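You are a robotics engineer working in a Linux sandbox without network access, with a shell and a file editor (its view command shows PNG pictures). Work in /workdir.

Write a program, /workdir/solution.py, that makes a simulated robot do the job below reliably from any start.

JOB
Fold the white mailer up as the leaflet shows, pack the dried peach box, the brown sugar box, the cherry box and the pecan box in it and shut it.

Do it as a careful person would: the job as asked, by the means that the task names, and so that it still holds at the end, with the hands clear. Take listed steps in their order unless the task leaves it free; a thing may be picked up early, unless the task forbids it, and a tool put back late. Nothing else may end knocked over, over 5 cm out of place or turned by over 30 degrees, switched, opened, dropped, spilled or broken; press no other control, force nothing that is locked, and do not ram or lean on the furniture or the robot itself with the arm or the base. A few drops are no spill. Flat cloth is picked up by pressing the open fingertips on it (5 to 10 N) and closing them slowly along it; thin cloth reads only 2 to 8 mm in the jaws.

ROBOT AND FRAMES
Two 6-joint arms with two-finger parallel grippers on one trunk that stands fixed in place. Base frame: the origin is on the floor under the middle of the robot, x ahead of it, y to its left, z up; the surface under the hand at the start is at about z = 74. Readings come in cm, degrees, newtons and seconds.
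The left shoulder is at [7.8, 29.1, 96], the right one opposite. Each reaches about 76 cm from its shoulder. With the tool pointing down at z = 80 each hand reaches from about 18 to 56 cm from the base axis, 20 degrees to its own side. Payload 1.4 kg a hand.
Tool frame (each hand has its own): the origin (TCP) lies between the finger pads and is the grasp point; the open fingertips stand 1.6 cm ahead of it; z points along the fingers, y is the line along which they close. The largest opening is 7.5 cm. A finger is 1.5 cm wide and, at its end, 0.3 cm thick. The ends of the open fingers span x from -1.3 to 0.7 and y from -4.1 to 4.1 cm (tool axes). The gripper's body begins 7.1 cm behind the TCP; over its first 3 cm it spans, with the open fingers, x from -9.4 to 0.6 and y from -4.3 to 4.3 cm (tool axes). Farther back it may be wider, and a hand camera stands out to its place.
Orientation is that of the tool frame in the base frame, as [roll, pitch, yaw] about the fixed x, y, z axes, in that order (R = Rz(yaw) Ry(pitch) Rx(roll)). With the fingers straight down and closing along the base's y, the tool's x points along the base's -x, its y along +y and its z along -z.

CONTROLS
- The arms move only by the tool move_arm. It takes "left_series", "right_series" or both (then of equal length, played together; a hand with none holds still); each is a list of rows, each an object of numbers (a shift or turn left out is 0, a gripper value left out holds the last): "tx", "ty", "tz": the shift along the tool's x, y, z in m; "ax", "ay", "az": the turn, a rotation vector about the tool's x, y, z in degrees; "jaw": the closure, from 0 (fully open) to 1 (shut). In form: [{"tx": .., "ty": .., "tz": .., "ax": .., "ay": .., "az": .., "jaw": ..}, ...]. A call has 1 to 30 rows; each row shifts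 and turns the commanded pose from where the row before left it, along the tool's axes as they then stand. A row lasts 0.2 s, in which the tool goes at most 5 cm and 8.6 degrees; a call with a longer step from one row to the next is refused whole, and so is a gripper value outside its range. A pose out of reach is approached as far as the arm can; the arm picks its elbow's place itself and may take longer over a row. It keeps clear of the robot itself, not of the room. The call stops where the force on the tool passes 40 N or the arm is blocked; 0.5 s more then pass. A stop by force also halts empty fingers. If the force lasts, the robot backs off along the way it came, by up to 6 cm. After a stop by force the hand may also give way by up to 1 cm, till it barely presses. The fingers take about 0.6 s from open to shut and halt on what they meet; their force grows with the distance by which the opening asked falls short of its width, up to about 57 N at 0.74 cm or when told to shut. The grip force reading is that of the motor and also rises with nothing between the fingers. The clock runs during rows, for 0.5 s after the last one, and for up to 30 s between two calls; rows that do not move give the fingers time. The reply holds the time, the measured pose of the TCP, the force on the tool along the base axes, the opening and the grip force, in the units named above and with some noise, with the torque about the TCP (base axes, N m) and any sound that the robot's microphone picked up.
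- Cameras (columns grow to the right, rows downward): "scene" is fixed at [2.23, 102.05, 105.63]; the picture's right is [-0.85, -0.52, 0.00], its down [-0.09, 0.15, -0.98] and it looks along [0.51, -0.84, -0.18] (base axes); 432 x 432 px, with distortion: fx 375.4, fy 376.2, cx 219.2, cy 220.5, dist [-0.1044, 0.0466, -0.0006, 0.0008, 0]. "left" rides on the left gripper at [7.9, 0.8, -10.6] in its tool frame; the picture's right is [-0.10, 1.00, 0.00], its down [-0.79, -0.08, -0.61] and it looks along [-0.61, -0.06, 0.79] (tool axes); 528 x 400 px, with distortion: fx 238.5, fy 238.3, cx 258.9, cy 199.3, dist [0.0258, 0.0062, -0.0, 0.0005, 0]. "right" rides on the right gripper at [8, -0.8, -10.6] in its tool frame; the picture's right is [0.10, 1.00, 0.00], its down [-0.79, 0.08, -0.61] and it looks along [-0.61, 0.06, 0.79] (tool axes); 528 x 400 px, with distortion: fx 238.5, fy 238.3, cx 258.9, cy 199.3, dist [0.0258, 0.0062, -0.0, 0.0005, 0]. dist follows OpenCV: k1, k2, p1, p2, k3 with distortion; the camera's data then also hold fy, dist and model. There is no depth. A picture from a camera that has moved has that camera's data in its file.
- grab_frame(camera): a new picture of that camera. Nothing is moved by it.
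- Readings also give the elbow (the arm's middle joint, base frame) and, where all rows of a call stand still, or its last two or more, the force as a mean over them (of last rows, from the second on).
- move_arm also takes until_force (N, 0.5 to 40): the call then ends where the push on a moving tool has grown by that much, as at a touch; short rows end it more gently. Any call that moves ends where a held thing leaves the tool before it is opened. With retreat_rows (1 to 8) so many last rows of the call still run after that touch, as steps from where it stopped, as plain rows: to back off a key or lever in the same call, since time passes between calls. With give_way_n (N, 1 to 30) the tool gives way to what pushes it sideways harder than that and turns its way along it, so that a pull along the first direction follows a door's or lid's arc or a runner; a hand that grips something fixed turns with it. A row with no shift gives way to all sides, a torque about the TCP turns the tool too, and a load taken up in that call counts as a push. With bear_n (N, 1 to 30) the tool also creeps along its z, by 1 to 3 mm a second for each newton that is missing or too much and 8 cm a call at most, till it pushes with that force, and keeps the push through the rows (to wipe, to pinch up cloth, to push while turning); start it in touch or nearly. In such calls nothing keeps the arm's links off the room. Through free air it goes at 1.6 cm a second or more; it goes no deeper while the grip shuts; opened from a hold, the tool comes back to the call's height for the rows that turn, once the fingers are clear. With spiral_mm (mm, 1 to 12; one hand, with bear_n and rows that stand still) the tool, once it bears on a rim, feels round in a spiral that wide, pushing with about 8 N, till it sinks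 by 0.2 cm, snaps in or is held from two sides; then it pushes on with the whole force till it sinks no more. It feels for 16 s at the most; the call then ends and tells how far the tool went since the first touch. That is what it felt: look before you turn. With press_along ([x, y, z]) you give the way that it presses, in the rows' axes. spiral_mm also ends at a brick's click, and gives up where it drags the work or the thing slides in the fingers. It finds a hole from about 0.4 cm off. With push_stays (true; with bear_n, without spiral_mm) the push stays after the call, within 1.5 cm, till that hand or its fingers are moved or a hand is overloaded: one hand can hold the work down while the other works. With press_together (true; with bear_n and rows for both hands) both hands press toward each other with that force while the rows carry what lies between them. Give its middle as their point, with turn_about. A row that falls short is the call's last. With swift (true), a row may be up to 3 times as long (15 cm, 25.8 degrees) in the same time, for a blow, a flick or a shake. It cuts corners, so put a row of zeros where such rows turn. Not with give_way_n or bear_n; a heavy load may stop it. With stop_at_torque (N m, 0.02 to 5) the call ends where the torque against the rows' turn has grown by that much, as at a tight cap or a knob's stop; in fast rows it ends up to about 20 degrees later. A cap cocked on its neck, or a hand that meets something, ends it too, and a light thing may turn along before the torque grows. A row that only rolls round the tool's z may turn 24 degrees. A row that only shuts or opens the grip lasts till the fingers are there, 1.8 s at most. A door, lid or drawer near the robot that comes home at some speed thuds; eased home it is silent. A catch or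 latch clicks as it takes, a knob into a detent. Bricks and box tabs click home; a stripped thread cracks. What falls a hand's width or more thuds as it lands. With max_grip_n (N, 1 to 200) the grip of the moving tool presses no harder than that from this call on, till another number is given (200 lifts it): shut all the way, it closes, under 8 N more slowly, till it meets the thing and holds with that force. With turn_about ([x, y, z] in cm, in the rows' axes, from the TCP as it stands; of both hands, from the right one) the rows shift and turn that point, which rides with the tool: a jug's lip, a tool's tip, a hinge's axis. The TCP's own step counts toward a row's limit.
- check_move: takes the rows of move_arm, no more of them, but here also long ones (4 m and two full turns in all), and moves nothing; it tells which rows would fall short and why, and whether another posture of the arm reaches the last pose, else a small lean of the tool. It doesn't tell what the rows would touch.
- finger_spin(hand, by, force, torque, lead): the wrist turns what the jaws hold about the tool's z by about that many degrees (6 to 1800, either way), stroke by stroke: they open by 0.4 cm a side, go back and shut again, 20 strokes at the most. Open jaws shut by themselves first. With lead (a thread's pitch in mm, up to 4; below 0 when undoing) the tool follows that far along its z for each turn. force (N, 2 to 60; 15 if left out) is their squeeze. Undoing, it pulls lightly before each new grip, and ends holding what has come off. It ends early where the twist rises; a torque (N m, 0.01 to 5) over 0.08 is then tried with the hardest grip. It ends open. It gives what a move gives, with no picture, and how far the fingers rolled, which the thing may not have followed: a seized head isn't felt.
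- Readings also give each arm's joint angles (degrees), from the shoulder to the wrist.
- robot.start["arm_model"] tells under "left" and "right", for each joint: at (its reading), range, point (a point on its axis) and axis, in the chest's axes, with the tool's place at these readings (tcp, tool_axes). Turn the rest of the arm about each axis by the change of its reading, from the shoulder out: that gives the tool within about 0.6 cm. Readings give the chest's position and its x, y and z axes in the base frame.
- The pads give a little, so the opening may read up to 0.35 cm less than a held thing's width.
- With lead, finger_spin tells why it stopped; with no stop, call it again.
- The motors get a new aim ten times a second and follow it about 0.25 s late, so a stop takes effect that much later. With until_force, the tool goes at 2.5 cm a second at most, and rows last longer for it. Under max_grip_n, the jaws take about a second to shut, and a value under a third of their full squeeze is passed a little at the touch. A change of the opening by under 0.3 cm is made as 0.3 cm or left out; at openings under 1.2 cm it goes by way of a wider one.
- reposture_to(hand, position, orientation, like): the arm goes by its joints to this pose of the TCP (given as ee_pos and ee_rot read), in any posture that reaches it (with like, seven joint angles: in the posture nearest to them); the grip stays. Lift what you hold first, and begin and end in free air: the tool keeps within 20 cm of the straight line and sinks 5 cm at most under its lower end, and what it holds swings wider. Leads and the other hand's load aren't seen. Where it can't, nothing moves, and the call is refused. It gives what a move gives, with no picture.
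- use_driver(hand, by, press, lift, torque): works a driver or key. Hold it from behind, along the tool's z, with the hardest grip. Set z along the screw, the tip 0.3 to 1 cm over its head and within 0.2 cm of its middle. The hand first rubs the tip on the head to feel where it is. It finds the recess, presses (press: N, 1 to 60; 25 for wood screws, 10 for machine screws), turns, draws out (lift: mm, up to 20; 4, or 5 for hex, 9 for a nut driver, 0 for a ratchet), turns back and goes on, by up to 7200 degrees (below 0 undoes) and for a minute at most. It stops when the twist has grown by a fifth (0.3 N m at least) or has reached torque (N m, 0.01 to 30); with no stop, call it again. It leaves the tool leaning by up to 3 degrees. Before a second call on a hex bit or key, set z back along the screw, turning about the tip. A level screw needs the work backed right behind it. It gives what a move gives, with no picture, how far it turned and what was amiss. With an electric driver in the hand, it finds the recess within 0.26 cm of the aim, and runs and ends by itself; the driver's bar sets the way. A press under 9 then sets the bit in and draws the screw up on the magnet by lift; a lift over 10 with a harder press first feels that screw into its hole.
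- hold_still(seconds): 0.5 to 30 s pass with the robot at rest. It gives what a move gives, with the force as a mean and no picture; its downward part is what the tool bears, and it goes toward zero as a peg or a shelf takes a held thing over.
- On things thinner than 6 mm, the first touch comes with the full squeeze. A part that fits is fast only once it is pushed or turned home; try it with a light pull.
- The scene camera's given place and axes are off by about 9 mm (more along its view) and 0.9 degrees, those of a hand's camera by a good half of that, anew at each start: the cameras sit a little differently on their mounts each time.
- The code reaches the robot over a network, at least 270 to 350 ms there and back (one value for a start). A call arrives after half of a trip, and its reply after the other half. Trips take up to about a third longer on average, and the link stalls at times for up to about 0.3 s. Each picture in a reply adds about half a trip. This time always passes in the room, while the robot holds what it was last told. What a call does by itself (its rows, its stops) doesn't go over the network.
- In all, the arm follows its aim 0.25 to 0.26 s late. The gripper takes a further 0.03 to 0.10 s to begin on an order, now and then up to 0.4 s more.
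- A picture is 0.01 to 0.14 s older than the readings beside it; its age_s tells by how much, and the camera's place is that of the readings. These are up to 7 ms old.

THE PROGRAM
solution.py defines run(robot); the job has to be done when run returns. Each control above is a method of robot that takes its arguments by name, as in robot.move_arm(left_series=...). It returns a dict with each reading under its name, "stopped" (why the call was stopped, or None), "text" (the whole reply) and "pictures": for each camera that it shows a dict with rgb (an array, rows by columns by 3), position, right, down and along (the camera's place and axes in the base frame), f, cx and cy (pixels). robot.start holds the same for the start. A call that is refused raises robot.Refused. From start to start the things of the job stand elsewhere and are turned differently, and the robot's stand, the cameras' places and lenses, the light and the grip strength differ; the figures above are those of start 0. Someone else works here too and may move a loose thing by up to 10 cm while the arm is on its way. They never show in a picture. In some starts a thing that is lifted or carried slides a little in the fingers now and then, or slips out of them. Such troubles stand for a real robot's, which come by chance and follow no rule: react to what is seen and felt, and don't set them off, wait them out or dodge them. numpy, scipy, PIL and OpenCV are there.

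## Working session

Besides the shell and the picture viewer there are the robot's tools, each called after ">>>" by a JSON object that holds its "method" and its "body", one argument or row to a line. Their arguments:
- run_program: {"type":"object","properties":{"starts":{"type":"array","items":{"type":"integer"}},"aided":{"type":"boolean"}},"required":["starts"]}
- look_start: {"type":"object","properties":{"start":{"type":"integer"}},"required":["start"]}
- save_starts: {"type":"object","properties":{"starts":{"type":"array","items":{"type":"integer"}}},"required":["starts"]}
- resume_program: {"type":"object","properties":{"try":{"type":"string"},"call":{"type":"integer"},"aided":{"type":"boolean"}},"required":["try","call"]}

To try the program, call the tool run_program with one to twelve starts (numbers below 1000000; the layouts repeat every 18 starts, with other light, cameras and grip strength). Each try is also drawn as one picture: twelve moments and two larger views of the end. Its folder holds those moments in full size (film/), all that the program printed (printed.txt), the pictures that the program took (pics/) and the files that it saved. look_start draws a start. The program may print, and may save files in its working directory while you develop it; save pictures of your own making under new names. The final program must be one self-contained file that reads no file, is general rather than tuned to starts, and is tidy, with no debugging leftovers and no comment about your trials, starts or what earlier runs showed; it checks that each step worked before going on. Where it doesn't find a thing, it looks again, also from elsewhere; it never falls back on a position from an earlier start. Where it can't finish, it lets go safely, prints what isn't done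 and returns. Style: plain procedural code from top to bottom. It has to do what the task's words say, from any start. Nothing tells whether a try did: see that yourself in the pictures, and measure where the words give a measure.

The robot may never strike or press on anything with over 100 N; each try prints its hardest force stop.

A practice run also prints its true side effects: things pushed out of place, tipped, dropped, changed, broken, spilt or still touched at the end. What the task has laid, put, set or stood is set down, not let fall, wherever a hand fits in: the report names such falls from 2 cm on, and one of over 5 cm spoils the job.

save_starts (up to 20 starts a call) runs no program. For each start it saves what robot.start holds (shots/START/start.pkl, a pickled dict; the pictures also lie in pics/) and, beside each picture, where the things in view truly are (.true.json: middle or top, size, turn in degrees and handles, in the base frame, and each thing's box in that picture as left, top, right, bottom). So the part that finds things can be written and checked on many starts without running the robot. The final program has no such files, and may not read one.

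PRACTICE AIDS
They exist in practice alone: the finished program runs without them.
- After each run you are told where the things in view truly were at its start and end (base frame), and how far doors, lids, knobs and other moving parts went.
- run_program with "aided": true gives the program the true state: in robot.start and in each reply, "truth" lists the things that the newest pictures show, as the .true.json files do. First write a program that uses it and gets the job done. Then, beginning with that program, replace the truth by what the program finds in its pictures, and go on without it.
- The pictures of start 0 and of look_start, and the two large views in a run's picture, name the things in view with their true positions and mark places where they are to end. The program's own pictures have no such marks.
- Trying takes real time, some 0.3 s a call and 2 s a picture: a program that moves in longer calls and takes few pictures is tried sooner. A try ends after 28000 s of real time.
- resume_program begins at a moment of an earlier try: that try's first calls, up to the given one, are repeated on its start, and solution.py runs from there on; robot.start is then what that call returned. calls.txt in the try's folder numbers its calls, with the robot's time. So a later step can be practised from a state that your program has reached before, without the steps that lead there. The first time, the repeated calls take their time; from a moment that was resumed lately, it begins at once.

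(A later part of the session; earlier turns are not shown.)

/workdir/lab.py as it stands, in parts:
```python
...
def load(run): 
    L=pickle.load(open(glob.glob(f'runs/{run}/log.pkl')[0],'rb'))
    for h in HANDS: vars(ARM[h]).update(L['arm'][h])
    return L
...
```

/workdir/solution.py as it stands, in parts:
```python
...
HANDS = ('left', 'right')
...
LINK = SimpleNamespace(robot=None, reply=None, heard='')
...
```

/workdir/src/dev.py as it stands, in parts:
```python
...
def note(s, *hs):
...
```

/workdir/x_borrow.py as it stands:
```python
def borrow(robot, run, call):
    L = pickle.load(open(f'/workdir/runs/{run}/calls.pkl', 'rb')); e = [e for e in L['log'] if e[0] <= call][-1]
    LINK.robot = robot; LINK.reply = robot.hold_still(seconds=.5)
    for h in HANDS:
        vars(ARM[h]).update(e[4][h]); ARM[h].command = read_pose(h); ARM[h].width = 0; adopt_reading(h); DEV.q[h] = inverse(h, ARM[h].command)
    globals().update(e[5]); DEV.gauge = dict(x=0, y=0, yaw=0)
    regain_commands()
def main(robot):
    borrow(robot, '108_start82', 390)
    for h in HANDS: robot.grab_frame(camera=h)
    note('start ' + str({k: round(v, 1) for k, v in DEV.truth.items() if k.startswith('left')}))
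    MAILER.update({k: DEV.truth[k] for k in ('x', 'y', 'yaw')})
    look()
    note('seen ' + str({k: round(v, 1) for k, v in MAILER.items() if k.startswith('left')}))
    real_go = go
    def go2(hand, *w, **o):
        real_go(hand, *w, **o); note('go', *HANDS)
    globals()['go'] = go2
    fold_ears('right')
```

```bash
cd /workdir && cp x1.py x_borrow.py && cat > x1.py <<'E'
def main(robot):
    LINK.robot = robot; LINK.reply = robot.start
    for h in ('scene', *HANDS): robot.grab_frame(camera=h)
    note('start ' + str([(h, robot.start[h + '_ee_pos'], robot.start[h + '_width']) for h in HANDS]))
E
cat src/[a-z]_*.py src/dev.py x1.py > solution.py && python3 -m py_compile solution.py; cat src/i_pack.py; grep -n "def slide_open_mailer" -A28 src/j_lid.py
```

```text
# ---------------------------------------------------------------- packing

def in_mailer(name):
    """Where a box is in the mailer's frame."""
    origin, axes = frame(MAILER)
    return (PLACES[name][:2] - origin[:2]) @ axes[:2, :2]


def is_packed(name):
    return (abs(in_mailer(name)) < [DEPTH - 1.5, WIDTH - 2]).all()


def pack(name):
    """Lays a large box on the mailer's floor, or a small one on a large one, on the side that is still free."""
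    def slot(lift):
        point = [.5 * (size == LARGE), 3.3 * side * SIDE[hand], base + GRIP_HEIGHT + lift]
        return at(hand, point, leaning(pitch), pace=2)

    size = GOODS[name][0]
    base = 2 * HALF + (LARGE[2] if size == SMALL else 0)
    if choose_grip(hand_for(name), PLACES[name], [PACKING_PITCH[size]]) is None:
        park(name)
    hand, pitch = pick_up(name, [PACKING_PITCH[size]])
    taken = [np.sign(in_mailer(each)[1]) for each in GOODS if GOODS[each][0] == size and is_packed(each)]
    side = -taken[0] if taken else SIDE[hand]
    carry(hand, name, rise(hand, 1.5))
    carry(hand, name, *swing(hand, at(hand, [-2, 22, 4], leaning(pitch))))
    carry(hand, name, at(hand, [-1.5, 19, 11], leaning(pitch)), slot(10 - base))
    PLACES[name] = np.array([*(slot(0).pose[0] + slot(0).pose[1] @ TIP)[:2], MAILER['yaw']])
    offset = label_offset(hand, name, where(hand)[2] - GRIP_HEIGHT)
    slid = 0 if offset is None else np.clip(offset, -1.5, 1.5) * [.7, 0, 0]
    carry(hand, name, way((slot(9.5 - base).pose[0] - slid, slot(0).pose[1]), rows=2))
    set_down(hand, name, (slot(0).pose[0] - slid, slot(0).pose[1]))
    look_at_box(hand, name, base)
    note('put ' + fmt(in_mailer(name)) + fmt(DEV.truth.get(name, [])))  #D
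    look()


16:def slide_open_mailer(place):
17-    """Takes the open mailer by both side walls and slides it to a place."""
18-    def wall(hand, height, **more):
19-        return at(hand, [-1, 9.45, height], leaning(5), **more)
20-
21-    move({hand: swing(hand, wall(hand, 13, width=3.5)) for hand in HANDS})
22-    move({hand: [wall(hand, 5.5, pace=1.5), way(width=0, rows=8)] for hand in HANDS}, max_grip_n=GRIP_FORCE)
23-    note('walls', *HANDS)  #D
24-    require(all(.6 < opening(hand) < 1.7 for hand in HANDS), 'the side walls are not in the hands')
25-    assume_place(place)
26-    move({hand: [wall(hand, 5.8, rows=12), wall(hand, 5.5, rows=2)] for hand in HANDS})
27-    for hand in HANDS:
28-        let_go(hand, 3)
29-    look()
30-
31-
32-def square_up_mailer():
33-    """Pushes the half-shut mailer to the working place by its back or front wall, and then by both side walls."""
34-    def finger(hand, x, y, z=3.5, **more):
35-        return at(hand, [x, y, z], leaning(0, 44, 90), (.6, 0, 1.6), **more)
36-
37-    if mailer_is_at(WORK_PLACE):
38-        return
39-    end = np.sign(MAILER['x'] - WORK_PLACE[0] + 1)
40-    move({hand: swing(hand, finger(hand, 8.5 * end, 18, 12, width=0)) for hand in HANDS})
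41-    move({hand: [finger(hand, 8.5 * end, 13), finger(hand, 8.5 * end, 7.5), finger(hand, 6.7 * end, 7.5, rows=3)]
42-          for hand in HANDS})
43-    note('behind', *HANDS)  #D
44-    assume_place([WORK_PLACE[0], MAILER['y'], 0])
```

>>> {"method": "resume_program", "body": {
  "try": "107_start82",
  "call": 353,
  "aided": true
}}

```text
start 82: the program ran to its end; ended at 566 s after 3 calls; force stops 0; side effects: gift is still touched; gift left inner is still touched; picture: runs/110_start82/film.png
truly, at the start (base frame, cm): white mailer middle [31.8, 10.4, 74.1], turned -90.0 degrees; dried peach box middle [43.3, 41.5, 75.2], turned -77.0 degrees; white mailer inside top [32.2, 10.4, 74.3], turned -90.0 degrees; brown sugar box middle [41.1, -27.2, 75.2], turned 154.0 degrees; cherry box middle [52.4, 31.4, 75.0], turned 131.0 degrees; pecan box middle [45.3, -17.7, 75.0], turned -161.0 degrees; white mailer right wall top middle [31.9, -7.1, 74.1], turned to 0.0 degrees (shut 90.0, open 0.0); white mailer right outer wall middle [31.8, -3.1, 74.1], turned to -0.0 degrees (shut 90.0, open 0.0); white mailer right front ear middle [22.2, -1.9, 74.1], turned to -0.0 degrees (shut 90.0, open 0.0); white mailer right inner wall middle [31.9, -11.0, 74.1], turned to 0.0 degrees (shut 90.0, open 0.0); white mailer right back ear middle [41.5, -1.8, 74.1], turned to 0.0 degrees (shut 90.0, open 0.0); white mailer front wall middle [22.0, 10.4, 74.1], turned to 0.0 degrees (shut 90.0, open 0.0); white mailer back wall middle [41.6, 10.4, 74.1], turned to -0.0 degrees (shut 90.0, open 0.0); white mailer right lid wing middle [51.3, -1.0, 74.1], turned to 0.0 degrees (shut 90.0, open 0.0); white mailer left inner wall middle [31.7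, 31.8, 74.1], turned to 0.0 degrees (shut 90.0, open 0.0); white mailer left front ear middle [22.1, 22.6, 74.1], turned to -0.0 degrees (shut 90.0, open 0.0)
truly, at the end (base frame, cm): white mailer middle [38.6, -9.6, 74.1], turned -88.0 degrees; dried peach box middle [43.3, 41.5, 75.2], turned -77.0 degrees; white mailer inside top [39.0, -9.6, 74.3], turned -88.0 degrees; cherry box middle [33.3, 48.0, 75.0], turned -179.0 degrees; pecan box middle [34.6, -39.0, 75.0], turned -179.0 degrees; white mailer left wall top middle [38.1, 3.3, 81.2], turned to 21.9 degrees (shut 90.0, open 0.0); white mailer left inner wall middle [38.1, 3.4, 85.1], turned to 1.3 degrees (shut 90.0, open 0.0); white mailer back wall middle [45.2, -9.3, 77.8], turned to 83.8 degrees (shut 90.0, open 0.0); white mailer left outer wall middle [38.1, 1.8, 77.5], turned to 65.6 degrees (shut 90.0, open 0.0); white mailer front wall middle [32.1, -9.9, 77.8], turned to 83.6 degrees (shut 90.0, open 0.0); white mailer left back ear middle [42.0, -0.1, 77.9], turned to 93.2 degrees (shut 90.0, open 0.0); white mailer left front ear middle [34.4, -0.1, 78.0], turned to 87.5 degrees (shut 90.0, open 0.0); white mailer left lid wing middle [49.6, 2.1, 85.5], turned to 22.0 degrees (shut 90.0, open 0.0); white mailer right outer wall middle [39.2, -23.1, 74.1], turned to -0.0 degrees (shut 90.0, open 0.0); white mailer right back ear middle [47.6, -20.6, 77.4], turned to -45.2 degrees (shut 90.0, open 0.0); white mailer right front ear middle [30.8, -21.5, 77.4], turned to -40.6 degrees (shut 90.0, open 0.0)
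truly, parts that move: white mailer right wall top turns from 90 (shut) to 0 (open) degrees: 0 at the start, 0 to 0.1 on the way, 0.1 at the end; white mailer right outer wall turns from 90 (shut) to 0 (open) degrees: -0 at the start, -0 to 1.2 on the way, -0 at the end; white mailer right front ear turns from 90 (shut) to 0 (open) degrees: -0 at the start, -76.9 to 3.4 on the way, -40.6 at the end; white mailer right inner wall turns from 90 (shut) to 0 (open) degrees: 0 at the start, 0 to 0 on the way, 0 at the end; white mailer right back ear turns from 90 (shut) to 0 (open) degrees: 0 at the start, -78.9 to 1.4 on the way, -45.2 at the end; white mailer front wall turns from 90 (shut) to 0 (open) degrees: 0 at the start, 0 to 161 on the way, 83.6 at the end; white mailer back wall turns from 90 (shut) to 0 (open) degrees: -0 at the start, -0 to 162 on the way, 83.8 at the end; white mailer right lid wing turns from 90 (shut) to 0 (open) degrees: 0 at the start, 0 to 0.1 on the way, 0.1 at the end
```

```bash
cd /workdir && cp old/solution_107.py solution.py; cat runs/110_start82/o.txt; ls runs/110_start82/pics; python3 - <<'E'
import pickle
L=pickle.load(open('runs/108_start82/calls.pkl','rb'))['log']
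for e in L:
    if 345<=e[0]<=375 and e[1]=='move_arm': print(e[0],e[2]['left_ee_pos'],e[2]['left_width'],e[2]['right_ee_pos'],{k:round(v) for k,v in e[3].items() if k in('left outer','left top','left inner','y')})
E
```

```text
3 start [('left', [39.55, 7.51, 80.15], 7.44), ('right', [38.69, -9.51, 76.2], 5.21)] F=84 B=84 lfe=88 lbe=93 lO=66 lt=22 lW=22 rfe=-41 rbe=-45 M(38.6 -9.6 0.0 2.3) 
END real 4 cpu 0
399_scene.json
399_scene.png
400_left.json
400_left.png
401_right.json
401_right.png
345 [39.72, 10.73, 82.08] 7.49 [38.82, -5.08, 76.24] {'left top': 42, 'left outer': 91, 'left inner': 16, 'y': -1}
347 [39.67, 10.31, 80.9] 7.49 [38.82, -5.07, 76.24] {'left top': 72, 'left outer': 91, 'left inner': 16, 'y': -1}
349 [39.35, 7.9, 80.36] 7.49 [38.81, -5.08, 76.24] {'left top': 78, 'left outer': 91, 'left inner': 14, 'y': -1}
351 [39.33, 7.79, 80.35] 7.49 [39.95, -4.53, 79.19] {'left top': 77, 'left outer': 90, 'left inner': 14, 'y': -1}
353 [39.34, 7.72, 80.37] 7.49 [38.77, -9.45, 76.23] {'left top': 77, 'left outer': 90, 'left inner': 14, 'y': -1}
355 [39.11, 6.87, 79.4] 5.02 [38.77, -9.48, 76.22] {'left top': 90, 'left outer': 90, 'left inner': 33, 'y': -2}
357 [39.04, 6.86, 78.8] 3.86 [39.0, -9.44, 76.48] {'left inner': 50, 'left outer': 90, 'left top': 94, 'y': -2}
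359 [39.01, 6.8, 78.73] 3.86 [38.77, -9.45, 76.17] {'left inner': 49, 'left outer': 90, 'left top': 95, 'y': -2}
361 [39.02, 6.83, 78.07] 4.39 [38.75, -9.46, 76.15] {'left inner': 60, 'left outer': 90, 'left top': 97, 'y': -2}
363 [39.14, 7.25, 78.26] 3.86 [38.76, -9.46, 76.15] {'left inner': 67, 'left outer': 90, 'left top': 94, 'y': -2}
365 [39.27, 7.85, 78.54] 2.81 [38.99, -9.47, 76.5] {'left inner': 99, 'left outer': 90, 'left top': 72, 'y': -2}
367 [39.28, 7.83, 78.57] 2.81 [38.81, -9.44, 76.18] {'left inner': 100, 'left outer': 90, 'left top': 72, 'y': -2}
369 [39.37, 8.25, 78.42] 2.16 [38.8, -9.45, 76.14] {'left outer': 90, 'left inner': 108, 'left top': 72, 'y': -2}
371 [39.4, 8.13, 78.33] 0.91 [38.8, -9.45, 76.14] {'left inner': 106, 'left outer': 90, 'left top': 74, 'y': -2}
373 [39.46, 8.17, 78.26] 1.51 [38.82, -9.43, 76.14] {'left inner': 99, 'left outer': 90, 'left top': 81, 'y': -1}
375 [39.38, 8.14, 77.78] 0.91 [38.82, -9.43, 76.14] {'left outer': 90, 'left inner': 99, 'left top': 81, 'y': -1}
```

```bash
cd /workdir && cat src/[a-z]_*.py src/dev.py x1.py > solution.py
```

```text
(no output)
```

>>> {"method": "resume_program", "body": {
  "try": "107_start82",
  "call": 337,
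  "aided": true
}}

```text
start 82: the program ran to its end; ended at 544 s after 3 calls; force stops 0; side effects: gift is still touched; gift left inner is still touched; picture: runs/111_start82/film.png
truly, at the start (base frame, cm): white mailer middle [31.8, 10.4, 74.1], turned -90.0 degrees; dried peach box middle [43.3, 41.5, 75.2], turned -77.0 degrees; white mailer inside top [32.2, 10.4, 74.3], turned -90.0 degrees; brown sugar box middle [41.1, -27.2, 75.2], turned 154.0 degrees; cherry box middle [52.4, 31.4, 75.0], turned 131.0 degrees; pecan box middle [45.3, -17.7, 75.0], turned -161.0 degrees; white mailer right wall top middle [31.9, -7.1, 74.1], turned to 0.0 degrees (shut 90.0, open 0.0); white mailer right outer wall middle [31.8, -3.1, 74.1], turned to -0.0 degrees (shut 90.0, open 0.0); white mailer right front ear middle [22.2, -1.9, 74.1], turned to -0.0 degrees (shut 90.0, open 0.0); white mailer right inner wall middle [31.9, -11.0, 74.1], turned to 0.0 degrees (shut 90.0, open 0.0); white mailer right back ear middle [41.5, -1.8, 74.1], turned to 0.0 degrees (shut 90.0, open 0.0); white mailer front wall middle [22.0, 10.4, 74.1], turned to 0.0 degrees (shut 90.0, open 0.0); white mailer back wall middle [41.6, 10.4, 74.1], turned to -0.0 degrees (shut 90.0, open 0.0); white mailer right lid wing middle [51.3, -1.0, 74.1], turned to 0.0 degrees (shut 90.0, open 0.0); white mailer left inner wall middle [31.7, 31.8, 74.1], turned to 0.0 degrees (shut 90.0, open 0.0); white mailer left front ear middle [22.1, 22.6, 74.1], turned to -0.0 degrees (shut 90.0, open 0.0)
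truly, at the end (base frame, cm): white mailer middle [40.0, -2.1, 74.1], turned -94.0 degrees; dried peach box middle [43.3, 41.5, 75.2], turned -77.0 degrees; white mailer inside top [40.4, -2.1, 74.3], turned -94.0 degrees; brown sugar box middle [46.8, -38.6, 75.2], turned -179.0 degrees; cherry box middle [33.3, 48.0, 75.0], turned -179.0 degrees; pecan box middle [34.6, -39.0, 75.0], turned -179.0 degrees; white mailer left inner wall middle [40.5, 5.5, 85.1], turned to 6.8 degrees (shut 90.0, open 0.0); white mailer left wall top middle [40.6, 7.6, 81.8], turned to 24.8 degrees (shut 90.0, open 0.0); white mailer front wall middle [33.4, -1.6, 77.8], turned to 84.1 degrees (shut 90.0, open 0.0); white mailer back wall middle [46.4, -2.5, 77.8], turned to 85.3 degrees (shut 90.0, open 0.0); white mailer right outer wall middle [39.0, -15.5, 74.2], turned to 0.0 degrees (shut 90.0, open 0.0); white mailer left outer wall middle [40.6, 7.7, 77.8], turned to 90.3 degrees (shut 90.0, open 0.0); white mailer left front ear middle [36.9, 7.7, 77.9], turned to 90.1 degrees (shut 90.0, open 0.0); white mailer left back ear middle [44.3, 7.0, 77.9], turned to 93.0 degrees (shut 90.0, open 0.0); white mailer right front ear middle [30.9, -13.1, 77.5], turned to -40.7 degrees (shut 90.0, open 0.0); white mailer right back ear middle [47.6, -14.0, 77.5], turned to -45.2 degrees (shut 90.0, open 0.0)
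truly, parts that move: white mailer right wall top turns from 90 (shut) to 0 (open) degrees: 0 at the start, 0 to 0.1 on the way, 0.1 at the end; white mailer right outer wall turns from 90 (shut) to 0 (open) degrees: -0 at the start, -0 to 1.2 on the way, 0 at the end; white mailer right front ear turns from 90 (shut) to 0 (open) degrees: -0 at the start, -76.9 to 3.4 on the way, -40.7 at the end; white mailer right inner wall turns from 90 (shut) to 0 (open) degrees: 0 at the start, 0 to 0 on the way, 0 at the end; white mailer right back ear turns from 90 (shut) to 0 (open) degrees: 0 at the start, -78.9 to 1.4 on the way, -45.2 at the end; white mailer front wall turns from 90 (shut) to 0 (open) degrees: 0 at the start, 0 to 161 on the way, 84.1 at the end; white mailer back wall turns from 90 (shut) to 0 (open) degrees: -0 at the start, -0 to 162 on the way, 85.3 at the end; white mailer right lid wing turns from 90 (shut) to 0 (open) degrees: 0 at the start, 0 to 0.1 on the way, 0.1 at the end
```

```bash
cd /workdir && cp old/solution_107.py solution.py; cat runs/111_start82/o.txt; python3 - <<'E'
import pickle,glob
L=pickle.load(open('runs/108_start82/calls.pkl','rb'))['log']
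for e in L:
    if 329<=e[0]<=345 and e[1]=='move_arm': print(e[0],e[2]['left_ee_pos'],e[2]['left_width'],e[2]['right_ee_pos'],{k:round(v) for k,v in sorted(e[3].items()) if k in('left outer','left top','left inner','y')})
for d in sorted(glob.glob('runs/10[468]_*')):
    L=pickle.load(open(d+'/calls.pkl','rb'))['log']
    cs=[(int(l.split()[0]),'left' if ' l(' in l else 'right') for l in open(d+'/o.txt') if ' under ' in l]
    s=d[-2:]
    for c,h in cs:
        s+=' | '+h[0]
        for k in (6,8,10,12):
            t={}; [t.update(e[3]) for e in L if e[0]<=c+k]
            s+=f" {t[h+' outer']:.0f}/{t[h+' top']+t[h+' inner']:.0f}"
    print(s)
E
```

```text
3 start [('left', [39.8, 6.01, 87.39], 0.0), ('right', [38.92, -5.33, 76.22], 5.21)] F=84 B=85 lfe=90 lbe=93 lO=90 lt=25 lI=7 rfe=-41 rbe=-45 M(40.0 -2.1 0.0 -4.0) 
END real 4 cpu 0
329 [41.87, 22.15, 84.88] 6.0 [38.83, -5.07, 76.24] {'left inner': 5, 'left outer': 0, 'left top': 14, 'y': -1}
331 [41.33, 22.96, 76.48] 0.0 [38.83, -5.07, 76.24] {'left inner': 7, 'left outer': 0, 'left top': 18, 'y': -1}
333 [40.69, 19.91, 82.29] 0.0 [38.82, -5.07, 76.24] {'left inner': 14, 'left outer': 16, 'left top': 30, 'y': -1}
335 [40.22, 14.66, 86.58] 0.0 [38.82, -5.07, 76.24] {'left inner': 14, 'left outer': 46, 'left top': 32, 'y': -1}
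337 [39.58, 5.81, 87.49] 0.0 [38.82, -5.07, 76.24] {'left inner': 14, 'left outer': 88, 'left top': 30, 'y': -1}
339 [40.01, 18.36, 83.38] 0.0 [38.82, -5.07, 76.24] {'left inner': 7, 'left outer': 42, 'left top': 17, 'y': -1}
341 [40.23, 15.86, 82.04] 0.0 [38.82, -5.07, 76.24] {'left inner': 7, 'left outer': 44, 'left top': 17, 'y': -1}
343 [39.96, 12.07, 82.87] 7.49 [38.82, -5.07, 76.24] {'left inner': 8, 'left outer': 88, 'left top': 20, 'y': -1}
345 [39.72, 10.73, 82.08] 7.49 [38.82, -5.08, 76.24] {'left inner': 16, 'left outer': 91, 'left top': 42, 'y': -1}
41 | l 90/9 43/2 46/2 89/2 | r 90/38 43/18 45/18 89/18
44 | l 90/40 43/22 44/22 89/22 | r 90/8 43/2 45/2 89/2
49 | l 88/42 41/21 44/21 88/22 | r 90/38 43/19 45/19 89/19
51 | l 90/40 42/23 44/23 89/24 | r 90/39 43/19 45/19 89/19
52 | l 90/42 42/23 44/23 90/24 | r 90/35 43/17 45/17 88/17
59 | l 90/38 43/20 44/20 89/20 | r 10/22 -0/22 -0/22 -0/22 | r 7/24 -0/24 -0/24 -0/24 | r 7/26 -0/26 -0/26 -0/26 | r 7/27 -0/26 -0/26 -0/26 | r 6/28 -0/28 -0/28 -0/28
59 | l 89/42 42/21 44/21 88/22 | r 90/35 43/18 45/18 87/19
64 | l 0/2 0/2 0/2 0/2 | l 90/39 43/18 46/18 90/19 | r 90/37 43/20 44/20 89/20
65 | l 87/44 41/22 44/22 88/24 | r 88/44 42/23 43/23 89/24
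66 | l 88/43 41/21 44/21 88/23 | r 90/39 43/20 45/20 89/20
67 | l 89/42 42/21 43/21 88/22 | r 89/33 42/17 45/17 86/18
68 | l 90/45 43/27 47/27 90/30 | r 90/17 43/9 45/9 88/9
69 | l 89/43 42/23 43/23 89/24 | r 90/36 43/19 44/19 88/19
70 | l 90/42 43/24 43/24 90/25 | r 90/38 42/19 45/19 87/20
71 | l 90/43 43/25 45/25 90/26 | r 90/37 43/19 44/19 87/20
72 | l 88/44 42/24 44/24 88/25 | r 90/36 43/18 44/18 87/19
73 | l 87/44 41/22 43/22 88/24 | r 90/38 43/18 45/18 89/18
74 | l 90/42 43/23 43/23 89/23 | r 90/38 43/20 45/20 89/20
28 | l 87/45 41/24 43/24 88/27 | r 90/35 43/18 45/18 87/19
46 | l 88/44 42/25 44/25 88/27 | r 90/39 43/20 44/20 89/21
82 | l 88/44 42/24 44/24 88/27 | r 90/36 43/18 46/18 89/19
```

```bash
cd /workdir && cat src/e_goods.py src/f_handling.py; sed -n 1,15p src/j_lid.py; sed -n 44,85p src/j_lid.py; cat ed.py
```

```text
# ---------------------------------------------------------------- finding the boxes

LARGE, SMALL = (8.0, 5.2, 2.4), (6.8, 4.6, 2.1)
# The size of each box, and the hues between which the rim round its label lies.
GOODS = {'dried peach box': (LARGE, (17, 35)), 'brown sugar box': (LARGE, (17, 35)),
         'cherry box': (SMALL, (-12, 17)), 'pecan box': (SMALL, (35, 110))}
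PLACES = {}  # x, y and yaw of each box, as last seen
RIM, LABEL = .2, .75  # how far from the edge of a box's top they are looked for


def rim_colour(view, size, place, top):
    """The hue and the vividness of a box's rim against its label, in terms that glare changes little."""
    def colours(inset):
        points = ring * np.divide(size, 2) - inset * np.trunc(ring)
        pixels = project(view, points @ rot_z(place[2]).T + [*place[:2], TABLE + top])
        return np.array([sample(view.rgb[..., i], pixels) + 1 for i in range(3)])

    ring = np.array([(a, b, 0) for s in (1, -1) for t in np.linspace(-.7, .7, 8) for a, b in ((s, t), (t, s))])
    red, green, blue = np.median(colours(RIM), 1) / np.percentile(colours(LABEL), 75, 1)
    return np.degrees(np.arctan2(green - blue, red - blue)), np.hypot(green - blue, red - blue) / max(1 - blue, .05)


def spot_labels(view, size, near, radius, base):
    """Light rectangles in a darker rim that fit the top of a box: their contrast, size, x, y and yaw."""
    step, turn = (.2, 5) if radius > 3 else (.1, 2)
    reach = int((radius + 5) / step)
    grid = np.dstack([*np.mgrid[-reach:reach + 1, -reach:reach + 1] * step, np.zeros((2 * reach + 1,) * 2)])
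    pixels = project(view, grid + [*near[:2], TABLE + base + size[2]])
    plan = np.dstack([np.log(sample(view.rgb[..., 2], pixels) + 8), sample(view.free, pixels)])
    found = []
    for yaw in range(0, 180, turn):
        image = cv2.warpAffine(plan, cv2.getRotationMatrix2D((reach, reach), -yaw, 1), plan.shape[:2])
        sides = []
        for axis in (0, 1):
            length = int(.36 * size[1 - axis] / step) * 2 + 1
            strips = cv2.blur(image, (1, length) if axis else (length, 1))
            for sign in (1, -1):
                label, rim = (np.roll(strips, sign * round((size[axis] / 2 - inset) / step), axis)
                              for inset in (LABEL, RIM))
                sides.append((label[..., 0] - rim[..., 0]) * (rim[..., 1] > .9))
        scores = (4 / np.sum(1 / np.maximum(sides, .01), axis=0) * (norm(grid) < radius)).astype(np.float32)
        for line, column in np.argwhere((scores > .35) & (scores == cv2.dilate(scores, np.ones((21, 21))))):
            found.append((scores[line, column], size, *(near[:2] + (rot_z(yaw) @ grid[line, column])[:2]), yaw))
    return found


def spot_boxes(view, near, radius, base=0.0):
    """The boxes that lie within a radius, at a height."""
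    seen, spots = [], []
    labels = spot_labels(view, LARGE, near, radius, base) + spot_labels(view, SMALL, near, radius, base)
    for rough in sorted(labels, reverse=True):
        if any(norm(np.subtract(rough[2:4], spot)) < 4 for spot in spots):
            continue
        spots.append(rough[2:4])
        exact = [max(spot_labels(view, size, rough[2:], 1, base), default=rough) for size in (SMALL, LARGE)]
        for score, size, *place in exact:
            hue, vividness = rim_colour(view, size, place, base + size[2])
            kinds = [kind for kind in GOODS.values() if kind[0] == size and kind[1][0] < hue < kind[1][1]]
            if kinds and vividness > .1 and score > .7 * max(exact)[0]:
                seen.append(SimpleNamespace(score=score, kind=kinds[0], place=np.array(place), vividness=vividness))
                break
    return seen


def same_spot(place, other):
    return norm(place[:2] - other[:2]) < 4.5


def match_boxes(seen, names):
    """Shares the boxes seen out among the names, a spot to each; glare can make a box pass for another kind.

    Of two alike, the first is the more vivid.
    """
    def is_free(box):
        clearer = [other.place for other in seen if other.kind == box.kind and other.score > box.score]
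        known = [place for name, place in PLACES.items()
                 if name not in names and not (is_packed(name) and GOODS[name][0] > box.kind[0])]
        return not any(same_spot(box.place, place) for place in clearer + known)

    def merit(choice):
        boxes = [box for box in choice if box]
        if any(same_spot(a.place, b.place) for a, b in combinations(boxes, 2)):
            return -1
        return sum(1 + box.score - .01 * i * box.vividness for i, box in enumerate(boxes))

    options = [[None] + [box for box in seen if box.kind == GOODS[name] and is_free(box)] for name in names]
    return {name: box for name, box in zip(names, max(product(*options), key=merit)) if box}


# ---------------------------------------------------------------- handling the boxes

SURVEY_POSES = [(42, 42, 26, 5, 0, -90), (46, 18, 26, 15, 0, -90), (42, 30, 24, 25, 0, 0), (38, 42, 20, 10, 0, 0),
                (34, 30, 22, 0, -15, -60), (44, 16, 22, 35, 0, 0), (30, 18, 24, 0, 0, -90)]
GRIP_HEIGHT, GRIP_FORCE = .9, 15
EASY = 6  # the least ease of a grip
PACKING_PITCH = {LARGE: 20, SMALL: 2}  # so that the hand fits into the mailer


def require(condition, complaint):
    if not condition:
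        raise Trouble(complaint)


def survey(names):
    """Looks over the table from one pose after another, until the named boxes are seen clearly."""
    seen = []
    for pose in SURVEY_POSES:
        move({hand: swing(hand, over_table(hand, *pose, width=0)) for hand in HANDS})
        for hand in HANDS:
            seen += spot_boxes(photograph(hand), (47, 27 * SIDE[hand]), 34)
        found = match_boxes(seen, names)
        if sum(box.score > .6 for box in found.values()) == len(names):
            break
    for name in names:
        require(name in found, f'the {name} is not to be seen')
        PLACES[name] = found[name].place


def hand_for(name):
    return 'left' if PLACES[name][1] > 0 else 'right'


def grip_pose(place, pitch, lift=0.0):
    rotation = rot_z(place[2]) @ leaning(pitch) @ DOWN
    return np.array([*place[:2], TABLE + GRIP_HEIGHT + lift]) - rotation @ TIP, rotation


def ease(hand, place, pitch):
    """How far a grip keeps the joints from their limits and the hand from the trunk."""
    poses = [grip_pose(place, pitch, lift) for lift in (0, 10)]
    corners = poses[0][0] + np.array([(11, 2, -13), (11, -2, -13), (-9.4, 4, -8), (-9.4, -4, -8)]) @ poses[0][1].T
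    return min(*(margin(hand, pose) for pose in poses), 3 * (corners[:, 0].min() - TRUNK + .5))


def choose_grip(hand, place, pitches):
    """The first pitch, with the better of the two yaws, at which a hand reaches a box well. None if there is none."""
    for pitch in pitches:
        spare, yaw = max((ease(hand, [*place[:2], yaw], pitch), yaw) for yaw in (place[2], place[2] + 180))
        if spare > EASY:
            return yaw, pitch
    return None


def look_at_box(hand, name, base=0.0):
    """Looks from the hand's present pose, and if need be from beside it. Returns how far the box has moved."""
    (position, rotation), seen = ARM[hand].pose, []
    for lean in (0, 14, -14):
        go(hand, way((position + rotation @ [0, .15 * lean, -.2 * abs(lean)], rotation @ rot_x(lean))), way(rows=1))
        seen += spot_boxes(photograph(hand), PLACES[name], 13, base)
        box = match_boxes(seen, [name]).get(name)
        box and box.score > .7 or note(f'see {name[:6]} {box and box.score}')  #D
        if box and box.score > .5:
            break
    require(box, f'the {name} is not where it was')
    moved, PLACES[name] = norm(box.place[:2] - PLACES[name][:2]), box.place
    moved > 3 and note(f'see {name[:6]} moved {moved:.1f}')  #D
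    return moved


def pull_closer(hand, name):
    """Hooks the shut fingers over a box that lies too far off, and draws it toward the shoulder."""
    def hook(beyond, height, **more):
        x, y, yaw = PLACES[name]
        outward = rot_z(np.degrees(np.arctan2(y - shoulder(hand)[1], x - shoulder(hand)[0])))
        rotation = outward @ mirror(hand) @ leaning(52, 0, -90) @ DOWN @ mirror(hand)
        edge = .5 / max(abs(outward[:, 0] @ rot_z(yaw)) / GOODS[name][0])
        point = [x, y, TABLE + height] + outward[:, 0] * (edge + beyond)
        return way((point - rotation @ [-1, 0, 1.6], rotation), **more)

    go(hand, *swing(hand, hook(-14, 10, width=0)))
    look_at_box(hand, name)
    go(hand, hook(2, 10, pace=1.5))
    go(hand, hook(2, 1, pace=1), hook(-13, 1, pace=1), hook(-12, 5), hook(-24, 11))
    PLACES[name][:2] += (hook(-13, 0).pose[0] - hook(2, 0).pose[0])[:2]
    look_at_box(hand, name)


def label_offset(hand, name, base=0.0):
    """How far a box under or between the fingers is seen to lie from their tips. None if it is not there."""
    view = photograph(hand)
    view.free[:] = 1
    position, rotation = view.hands[hand][0]
    tips = position + rotation @ TIP
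    labels = spot_labels(view, GOODS[name][0], tips, 2.5, base)
    note(f'held {name[:3]} ' + (f'{max(labels)[0]:.2f} ' + fmt((max(labels)[2:4] - tips[:2]) @ rotation[:2, :2]) if labels else 'none') + fmt((DEV.truth.get(name, tips)[:2] - tips[:2]) @ rotation[:2, :2]))  #D
    return np.r_[max(labels)[2:4] - tips[:2], 0] if labels else None


def reach_round(hand, name, yaw, pitch):
    """Lowers the open fingers round a box, watching it on the way. Returns whether it has stayed where it was."""
    go(hand, *swing(hand, way(grip_pose([*PLACES[name][:2], yaw], pitch, 7), OPEN)))
    if look_at_box(hand, name) > 3:
        return False
    place = [*PLACES[name][:2], yaw + (PLACES[name][2] - yaw + 90) % 180 - 90]
    for lift in (2.5, 0):
        go(hand, way(grip_pose(place, pitch, lift), GOODS[name][0][1] + 2, rows=4), way(rows=1))
        offset = label_offset(hand, name)
        if offset is None or norm(offset) > 1.5:
            go(hand, way(grip_pose(place, pitch, 7)))
            return False
    return True


def pick_up(name, pitches):
    """Grips a box across its width. Returns the hand and the pitch that it took."""
    for _ in range(TRIES):
        hand = hand_for(name)
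        grip = choose_grip(hand, PLACES[name], pitches)
        if grip is None:
            require(norm(PLACES[name][:2] - shoulder(hand)[:2]) > 40, f'the {name} lies too close to be gripped')
            pull_closer(hand, name)
        elif reach_round(hand, name, *grip):
            carry(hand, name, way(width=0, rows=6), max_grip_n=GRIP_FORCE)
            carry(hand, name, rise(hand, 1.5))
            return hand, grip[1]
    raise Trouble(f'the {name} cannot be reached')


def carry(hand, name, *ways, **options):
    """Moves a hand that is to hold a box at the end."""
    go(hand, *ways, **options)
    require(abs(opening(hand) + .1 - GOODS[name][0][1]) < .45, f'the {name} is not in the hand')


def set_down(hand, name, pose):
    """Lowers a box until it bears on what is under it, and lets go."""
    carry(hand, name, way((pose[0] + 1.5 * UP, pose[1]), pace=1.5))
    go(hand, way(pose, pace=.4), press(hand, -2 * UP))
    let_go(hand, GOODS[name][0][1] + .7)
    go(hand, rise(hand, 10), max_grip_n=200)


def is_parked(name):
    x, y, _ = place = PLACES[name]
    return abs(y) > 36.5 and x < 53 and choose_grip(hand_for(name), place, [PACKING_PITCH[GOODS[name][0]]]) is not None


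def parking_place(name, pitch):
    """A free place beside the room that the folding takes, where the box can be set down and picked up again."""
    def crowding(place):
        boxes = min(norm(place[:2] - other[:2]) for each, other in PLACES.items() if each != name)
        card = norm(place[:2] - outline[:, :2]).min()
        detour = abs(place[1]) + .4 * abs(place[0] - (46 if size == LARGE else 34)) + abs(place[2]) / 10
        return 10 * max(11 - boxes, 0) + 10 * max(6 - card, 0) + detour

    hand, size, (origin, axes) = hand_for(name), GOODS[name][0], frame(MAILER)
    outline = origin + blank_outline()[0] @ axes.T
    places = np.mgrid[28:51, 39:49, -60:1:30].reshape(3, -1).T * [1.0, SIDE[hand], SIDE[hand]]
    return next(place for place in sorted(places, key=crowding)
                if min(ease(hand, place, pitch), ease(hand, place, PACKING_PITCH[size])) > EASY + 5)


def park(name):
    hand, pitch = pick_up(name, (2, 20, 32, -12) if PLACES[name][0] < 52 else (20, 32))
    goal = parking_place(name, pitch)
    carry(hand, name, rise(hand, 2.5))
    carry(hand, name, *swing(hand, way(grip_pose(goal, pitch, 4))))
    PLACES[name] = goal
    set_down(hand, name, grip_pose(goal, pitch))
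    look_at_box(hand, name)


# ---------------------------------------------------------------- shutting the lid

WING_PLACE = (31, 0, 0)


def on_lid(lid, along, aside=0, flap=0, out=0):
    """A point on the outside of the lid, or out on its flap."""
    return [DEPTH, aside, HEIGHT + HALF] + rot_y(-90 - lid) @ [along, 0, 0] + rot_y(-90 - lid - flap) @ [out, 0, -HALF]


def fingertip(hand, point, pitch=0, roll=35, finger=0, width=0, **more):
    """A waypoint for the far (1) or near (-1) fingertip of a hand that reaches in from its side."""
    return at(hand, point, leaning(pitch, roll, -90), (0, finger * width / 2, 1.6), width=width, **more)


    assume_place([WORK_PLACE[0], MAILER['y'], 0])
    move({hand: [finger(hand, 6.7 * end, 7.5, rows=10), way(rows=2), finger(hand, 8 * end, 7.5, rows=2),
                 finger(hand, 8 * end, 13), finger(hand, 0, 13, width=OPEN), finger(hand, 0, 10.5, rows=3)]
          for hand in HANDS})
    note('along', *HANDS)  #D
    assume_place(WORK_PLACE)
    move({hand: [finger(hand, 0, 10, push=[0, -6], rows=8), way(rows=3), finger(hand, 0, 10.5, push=0, rows=3),
                 finger(hand, 0, 15)] for hand in HANDS})
    look()


def wings_are_in():
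    return MAILER['lid'] > 35 and min(MAILER['left wing'], MAILER['right wing']) > 75


def fold_wings():
    """Folds both wings square, and brings the lid down by them until they are between the side walls."""
    def wing(hand, lid, angle, out=4.2, beside=0.0, deeper=0.0, lift=0.0, **more):
        point, attitude = on_wing(90, lid, angle, 48, 6.8, out)
        return at(hand, point + attitude @ [0, beside, deeper] + lift * UP, attitude, **more)

    achieve('slide the mailer close', mailer_is_at, slide_open_mailer, WING_PLACE)
    lid, place = MAILER['lid'] + MAILER['back'] - 90, mailer_place()
    beside = {hand: 3.4 * np.tan(np.radians(38 - MAILER[hand + ' wing'])) for hand in HANDS}
    move({hand: swing(hand, at(hand, [2, 22, 18], leaning(5), width=OPEN)) for hand in HANDS})
    move({hand: [wing(hand, lid, 38, 8, beside[hand], 2), wing(hand, lid, 38, 4.2, beside[hand], pace=1),
                 way(width=2.5, rows=2), wing(hand, lid, 38, width=0, rows=4), way(rows=2)] for hand in HANDS})
    note('grip', *HANDS)  #D
    require(all(opening(hand) > .08 for hand in HANDS), "the lid's wings are not in the hands")
    # The angles of lid and wings, how far the mailer is slid away and lifted, and the torque.
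    keys = [(lid, 38, 0, 0, 0), (-30, 90, 2.5, .8, -3), (0, 91, 7, 1, -8), (20, 91, 11, 1, -11), (39, 91, 13, .5, -12)]
    for pair in zip(keys, keys[1:]):
        plans = {hand: [] for hand in HANDS}
        for lid, angle, away, lift, torque in through(pair, 10):
            assume_place(place + [away, 0, 0])
            for hand in HANDS:
                plans[hand].append(wing(hand, lid, angle, lift=lift, push=[.5, 0, .7, 0, torque], rows=1))
        move(plans)
        pair[1][0] in (0, 39) and note('wings', *HANDS)  #D

    let_go('right', 2)
    go('right', back_off('right', 4), at('right', [-5, 16, 14], leaning(65)), at('right', [-3, 20, 20], leaning(30)))
def rep(f,a,b,n=1):
    s=open('src/'+f).read(); assert s.count(a)>=1 and (n==0 or s.count(a)==n),(f,a,s.count(a)); open('src/'+f,'w').write(s.replace(a,b))
def cut(f,a,b,new):
    s=open('src/'+f).read(); i=s.index(a); j=s.index(b,i+1) if b else len(s); open('src/'+f,'w').write(s[:i]+new+s[j:])
```

```bash
cd /workdir && export OMP_NUM_THREADS=1 && python3 - <<'E'
import pickle,glob
for d in sorted(glob.glob('runs/10[2468]_*')):
    try: L=pickle.load(open(d+'/calls.pkl','rb'))['log']
    except Exception: continue
    o=list(open(d+'/o.txt'))
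    u=[int(l.split()[0]) for l in o if ' under ' in l]
    if not u: continue
    ld=[l for l in o if ' load (' in l and float(l.split('(')[1].split()[0])<5][0]; c=int(ld.split()[0])
    def T(c):
        t={}; [t.update(e[3]) for e in L if e[0]<=c]; return t
    if 'y' not in T(c): continue
    m=[e for e in L if e[0]<=c][-1][5]['MAILER']; y0=T(c-6)['y']
    print(d[-2:],ld.split(')')[0].split('(')[1],f"est{m['y']-y0:+.2f}",' '.join(f"{T(k)['y']-y0:+.2f}" for k in (c-4,c-2,c,c+2,c+4,u[0]+6,u[0]+12,u[0]+14,u[0]+18,u[0]+22)))
E
```

```text
41 -0.5 24.7 -0.1 est+0.37 +0.00 +0.00 +0.00 +0.00 +0.00 +0.00 +0.00 +0.00 +0.00 +0.00
44 -0.5 24.9 -0.0 est-0.14 +0.00 +0.00 +0.00 +0.00 +0.00 +0.00 +0.00 +0.00 +0.00 +0.00
49 -0.4 25.0 0.1 est+0.23 +0.00 +0.00 +0.00 +0.00 +0.00 +0.00 +0.00 +0.00 +0.00 +0.00
51 -0.4 25.0 -0.1 est+0.06 +0.00 +0.00 +0.00 +0.00 +0.00 +0.00 +0.00 +0.00 +0.00 +0.00
52 -0.1 25.0 0.2 est-0.24 +0.00 +0.00 +0.00 +0.00 +0.00 +0.00 +0.00 +0.00 +0.00 +0.00
59 -0.2 24.9 0.1 est+0.24 +0.00 +0.00 +0.00 +0.00 +0.00 +0.00 +0.00 +0.00 +0.00 +0.00
59 -0.2 24.9 0.1 est+0.28 +0.00 +0.00 +0.00 +0.00 +0.00 +0.00 +0.00 +0.00 +0.00 +0.00
64 -0.5 25.1 0.1 est-0.25 +0.00 +0.00 +0.00 -1.10 -1.10 -1.10 -1.10 -1.10 -1.10 -1.10
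65 -0.2 24.8 -0.0 est+0.15 +0.00 +0.00 +0.00 +0.00 +0.00 +0.00 +0.00 +0.00 +0.00 +0.00
66 -0.5 24.8 -0.2 est-0.26 +0.00 +0.00 +0.00 +0.00 +0.00 +0.00 +0.00 +0.00 +0.00 +0.00
67 -0.2 25.0 0.1 est+0.15 +0.00 +0.00 +0.00 +0.00 +0.00 +0.00 +0.00 +0.00 +0.00 +0.00
68 -0.4 25.7 0.1 est+0.49 +0.00 +0.00 +0.00 +0.00 +0.00 +0.00 +0.00 +0.00 +0.00 +0.00
69 -0.3 24.9 0.0 est+0.08 +0.00 +0.00 +0.00 +0.00 +0.00 +0.00 +0.00 +0.00 +0.00 +0.00
70 -0.2 25.0 0.1 est-0.14 +0.00 +0.00 +0.00 +0.00 +0.00 +0.00 +0.00 +0.00 +0.00 +0.00
71 -0.4 25.0 0.1 est+0.07 +0.00 +0.00 +0.00 +0.00 +0.00 +0.00 +0.00 +0.00 +0.00 +0.00
72 -0.2 25.0 0.1 est+0.23 +0.00 +0.00 +0.00 +0.00 +0.00 +0.00 +0.00 +0.00 +0.00 +0.00
73 -0.4 24.9 0.1 est+0.00 +0.00 +0.00 +0.00 +0.00 +0.00 +0.00 +0.00 +0.00 +0.00 +0.00
74 -0.2 25.0 0.1 est-0.08 +0.00 +0.00 +0.00 +0.00 +0.00 +0.00 +0.00 +0.00 +0.00 +0.00
28 -0.3 25.0 0.1 est-0.20 +0.00 +0.00 +0.00 +0.00 +0.00 +0.00 +0.00 +0.00 +0.00 +0.00
46 -0.3 25.1 0.2 est-0.26 +0.00 +0.00 +0.00 +0.00 +0.00 +0.00 +0.00 +0.00 +0.00 -0.10
82 -0.3 25.0 0.1 est-0.22 +0.00 +0.00 +0.00 +0.00 +0.00 +0.00 +0.00 +0.00 +0.00 -0.10
```

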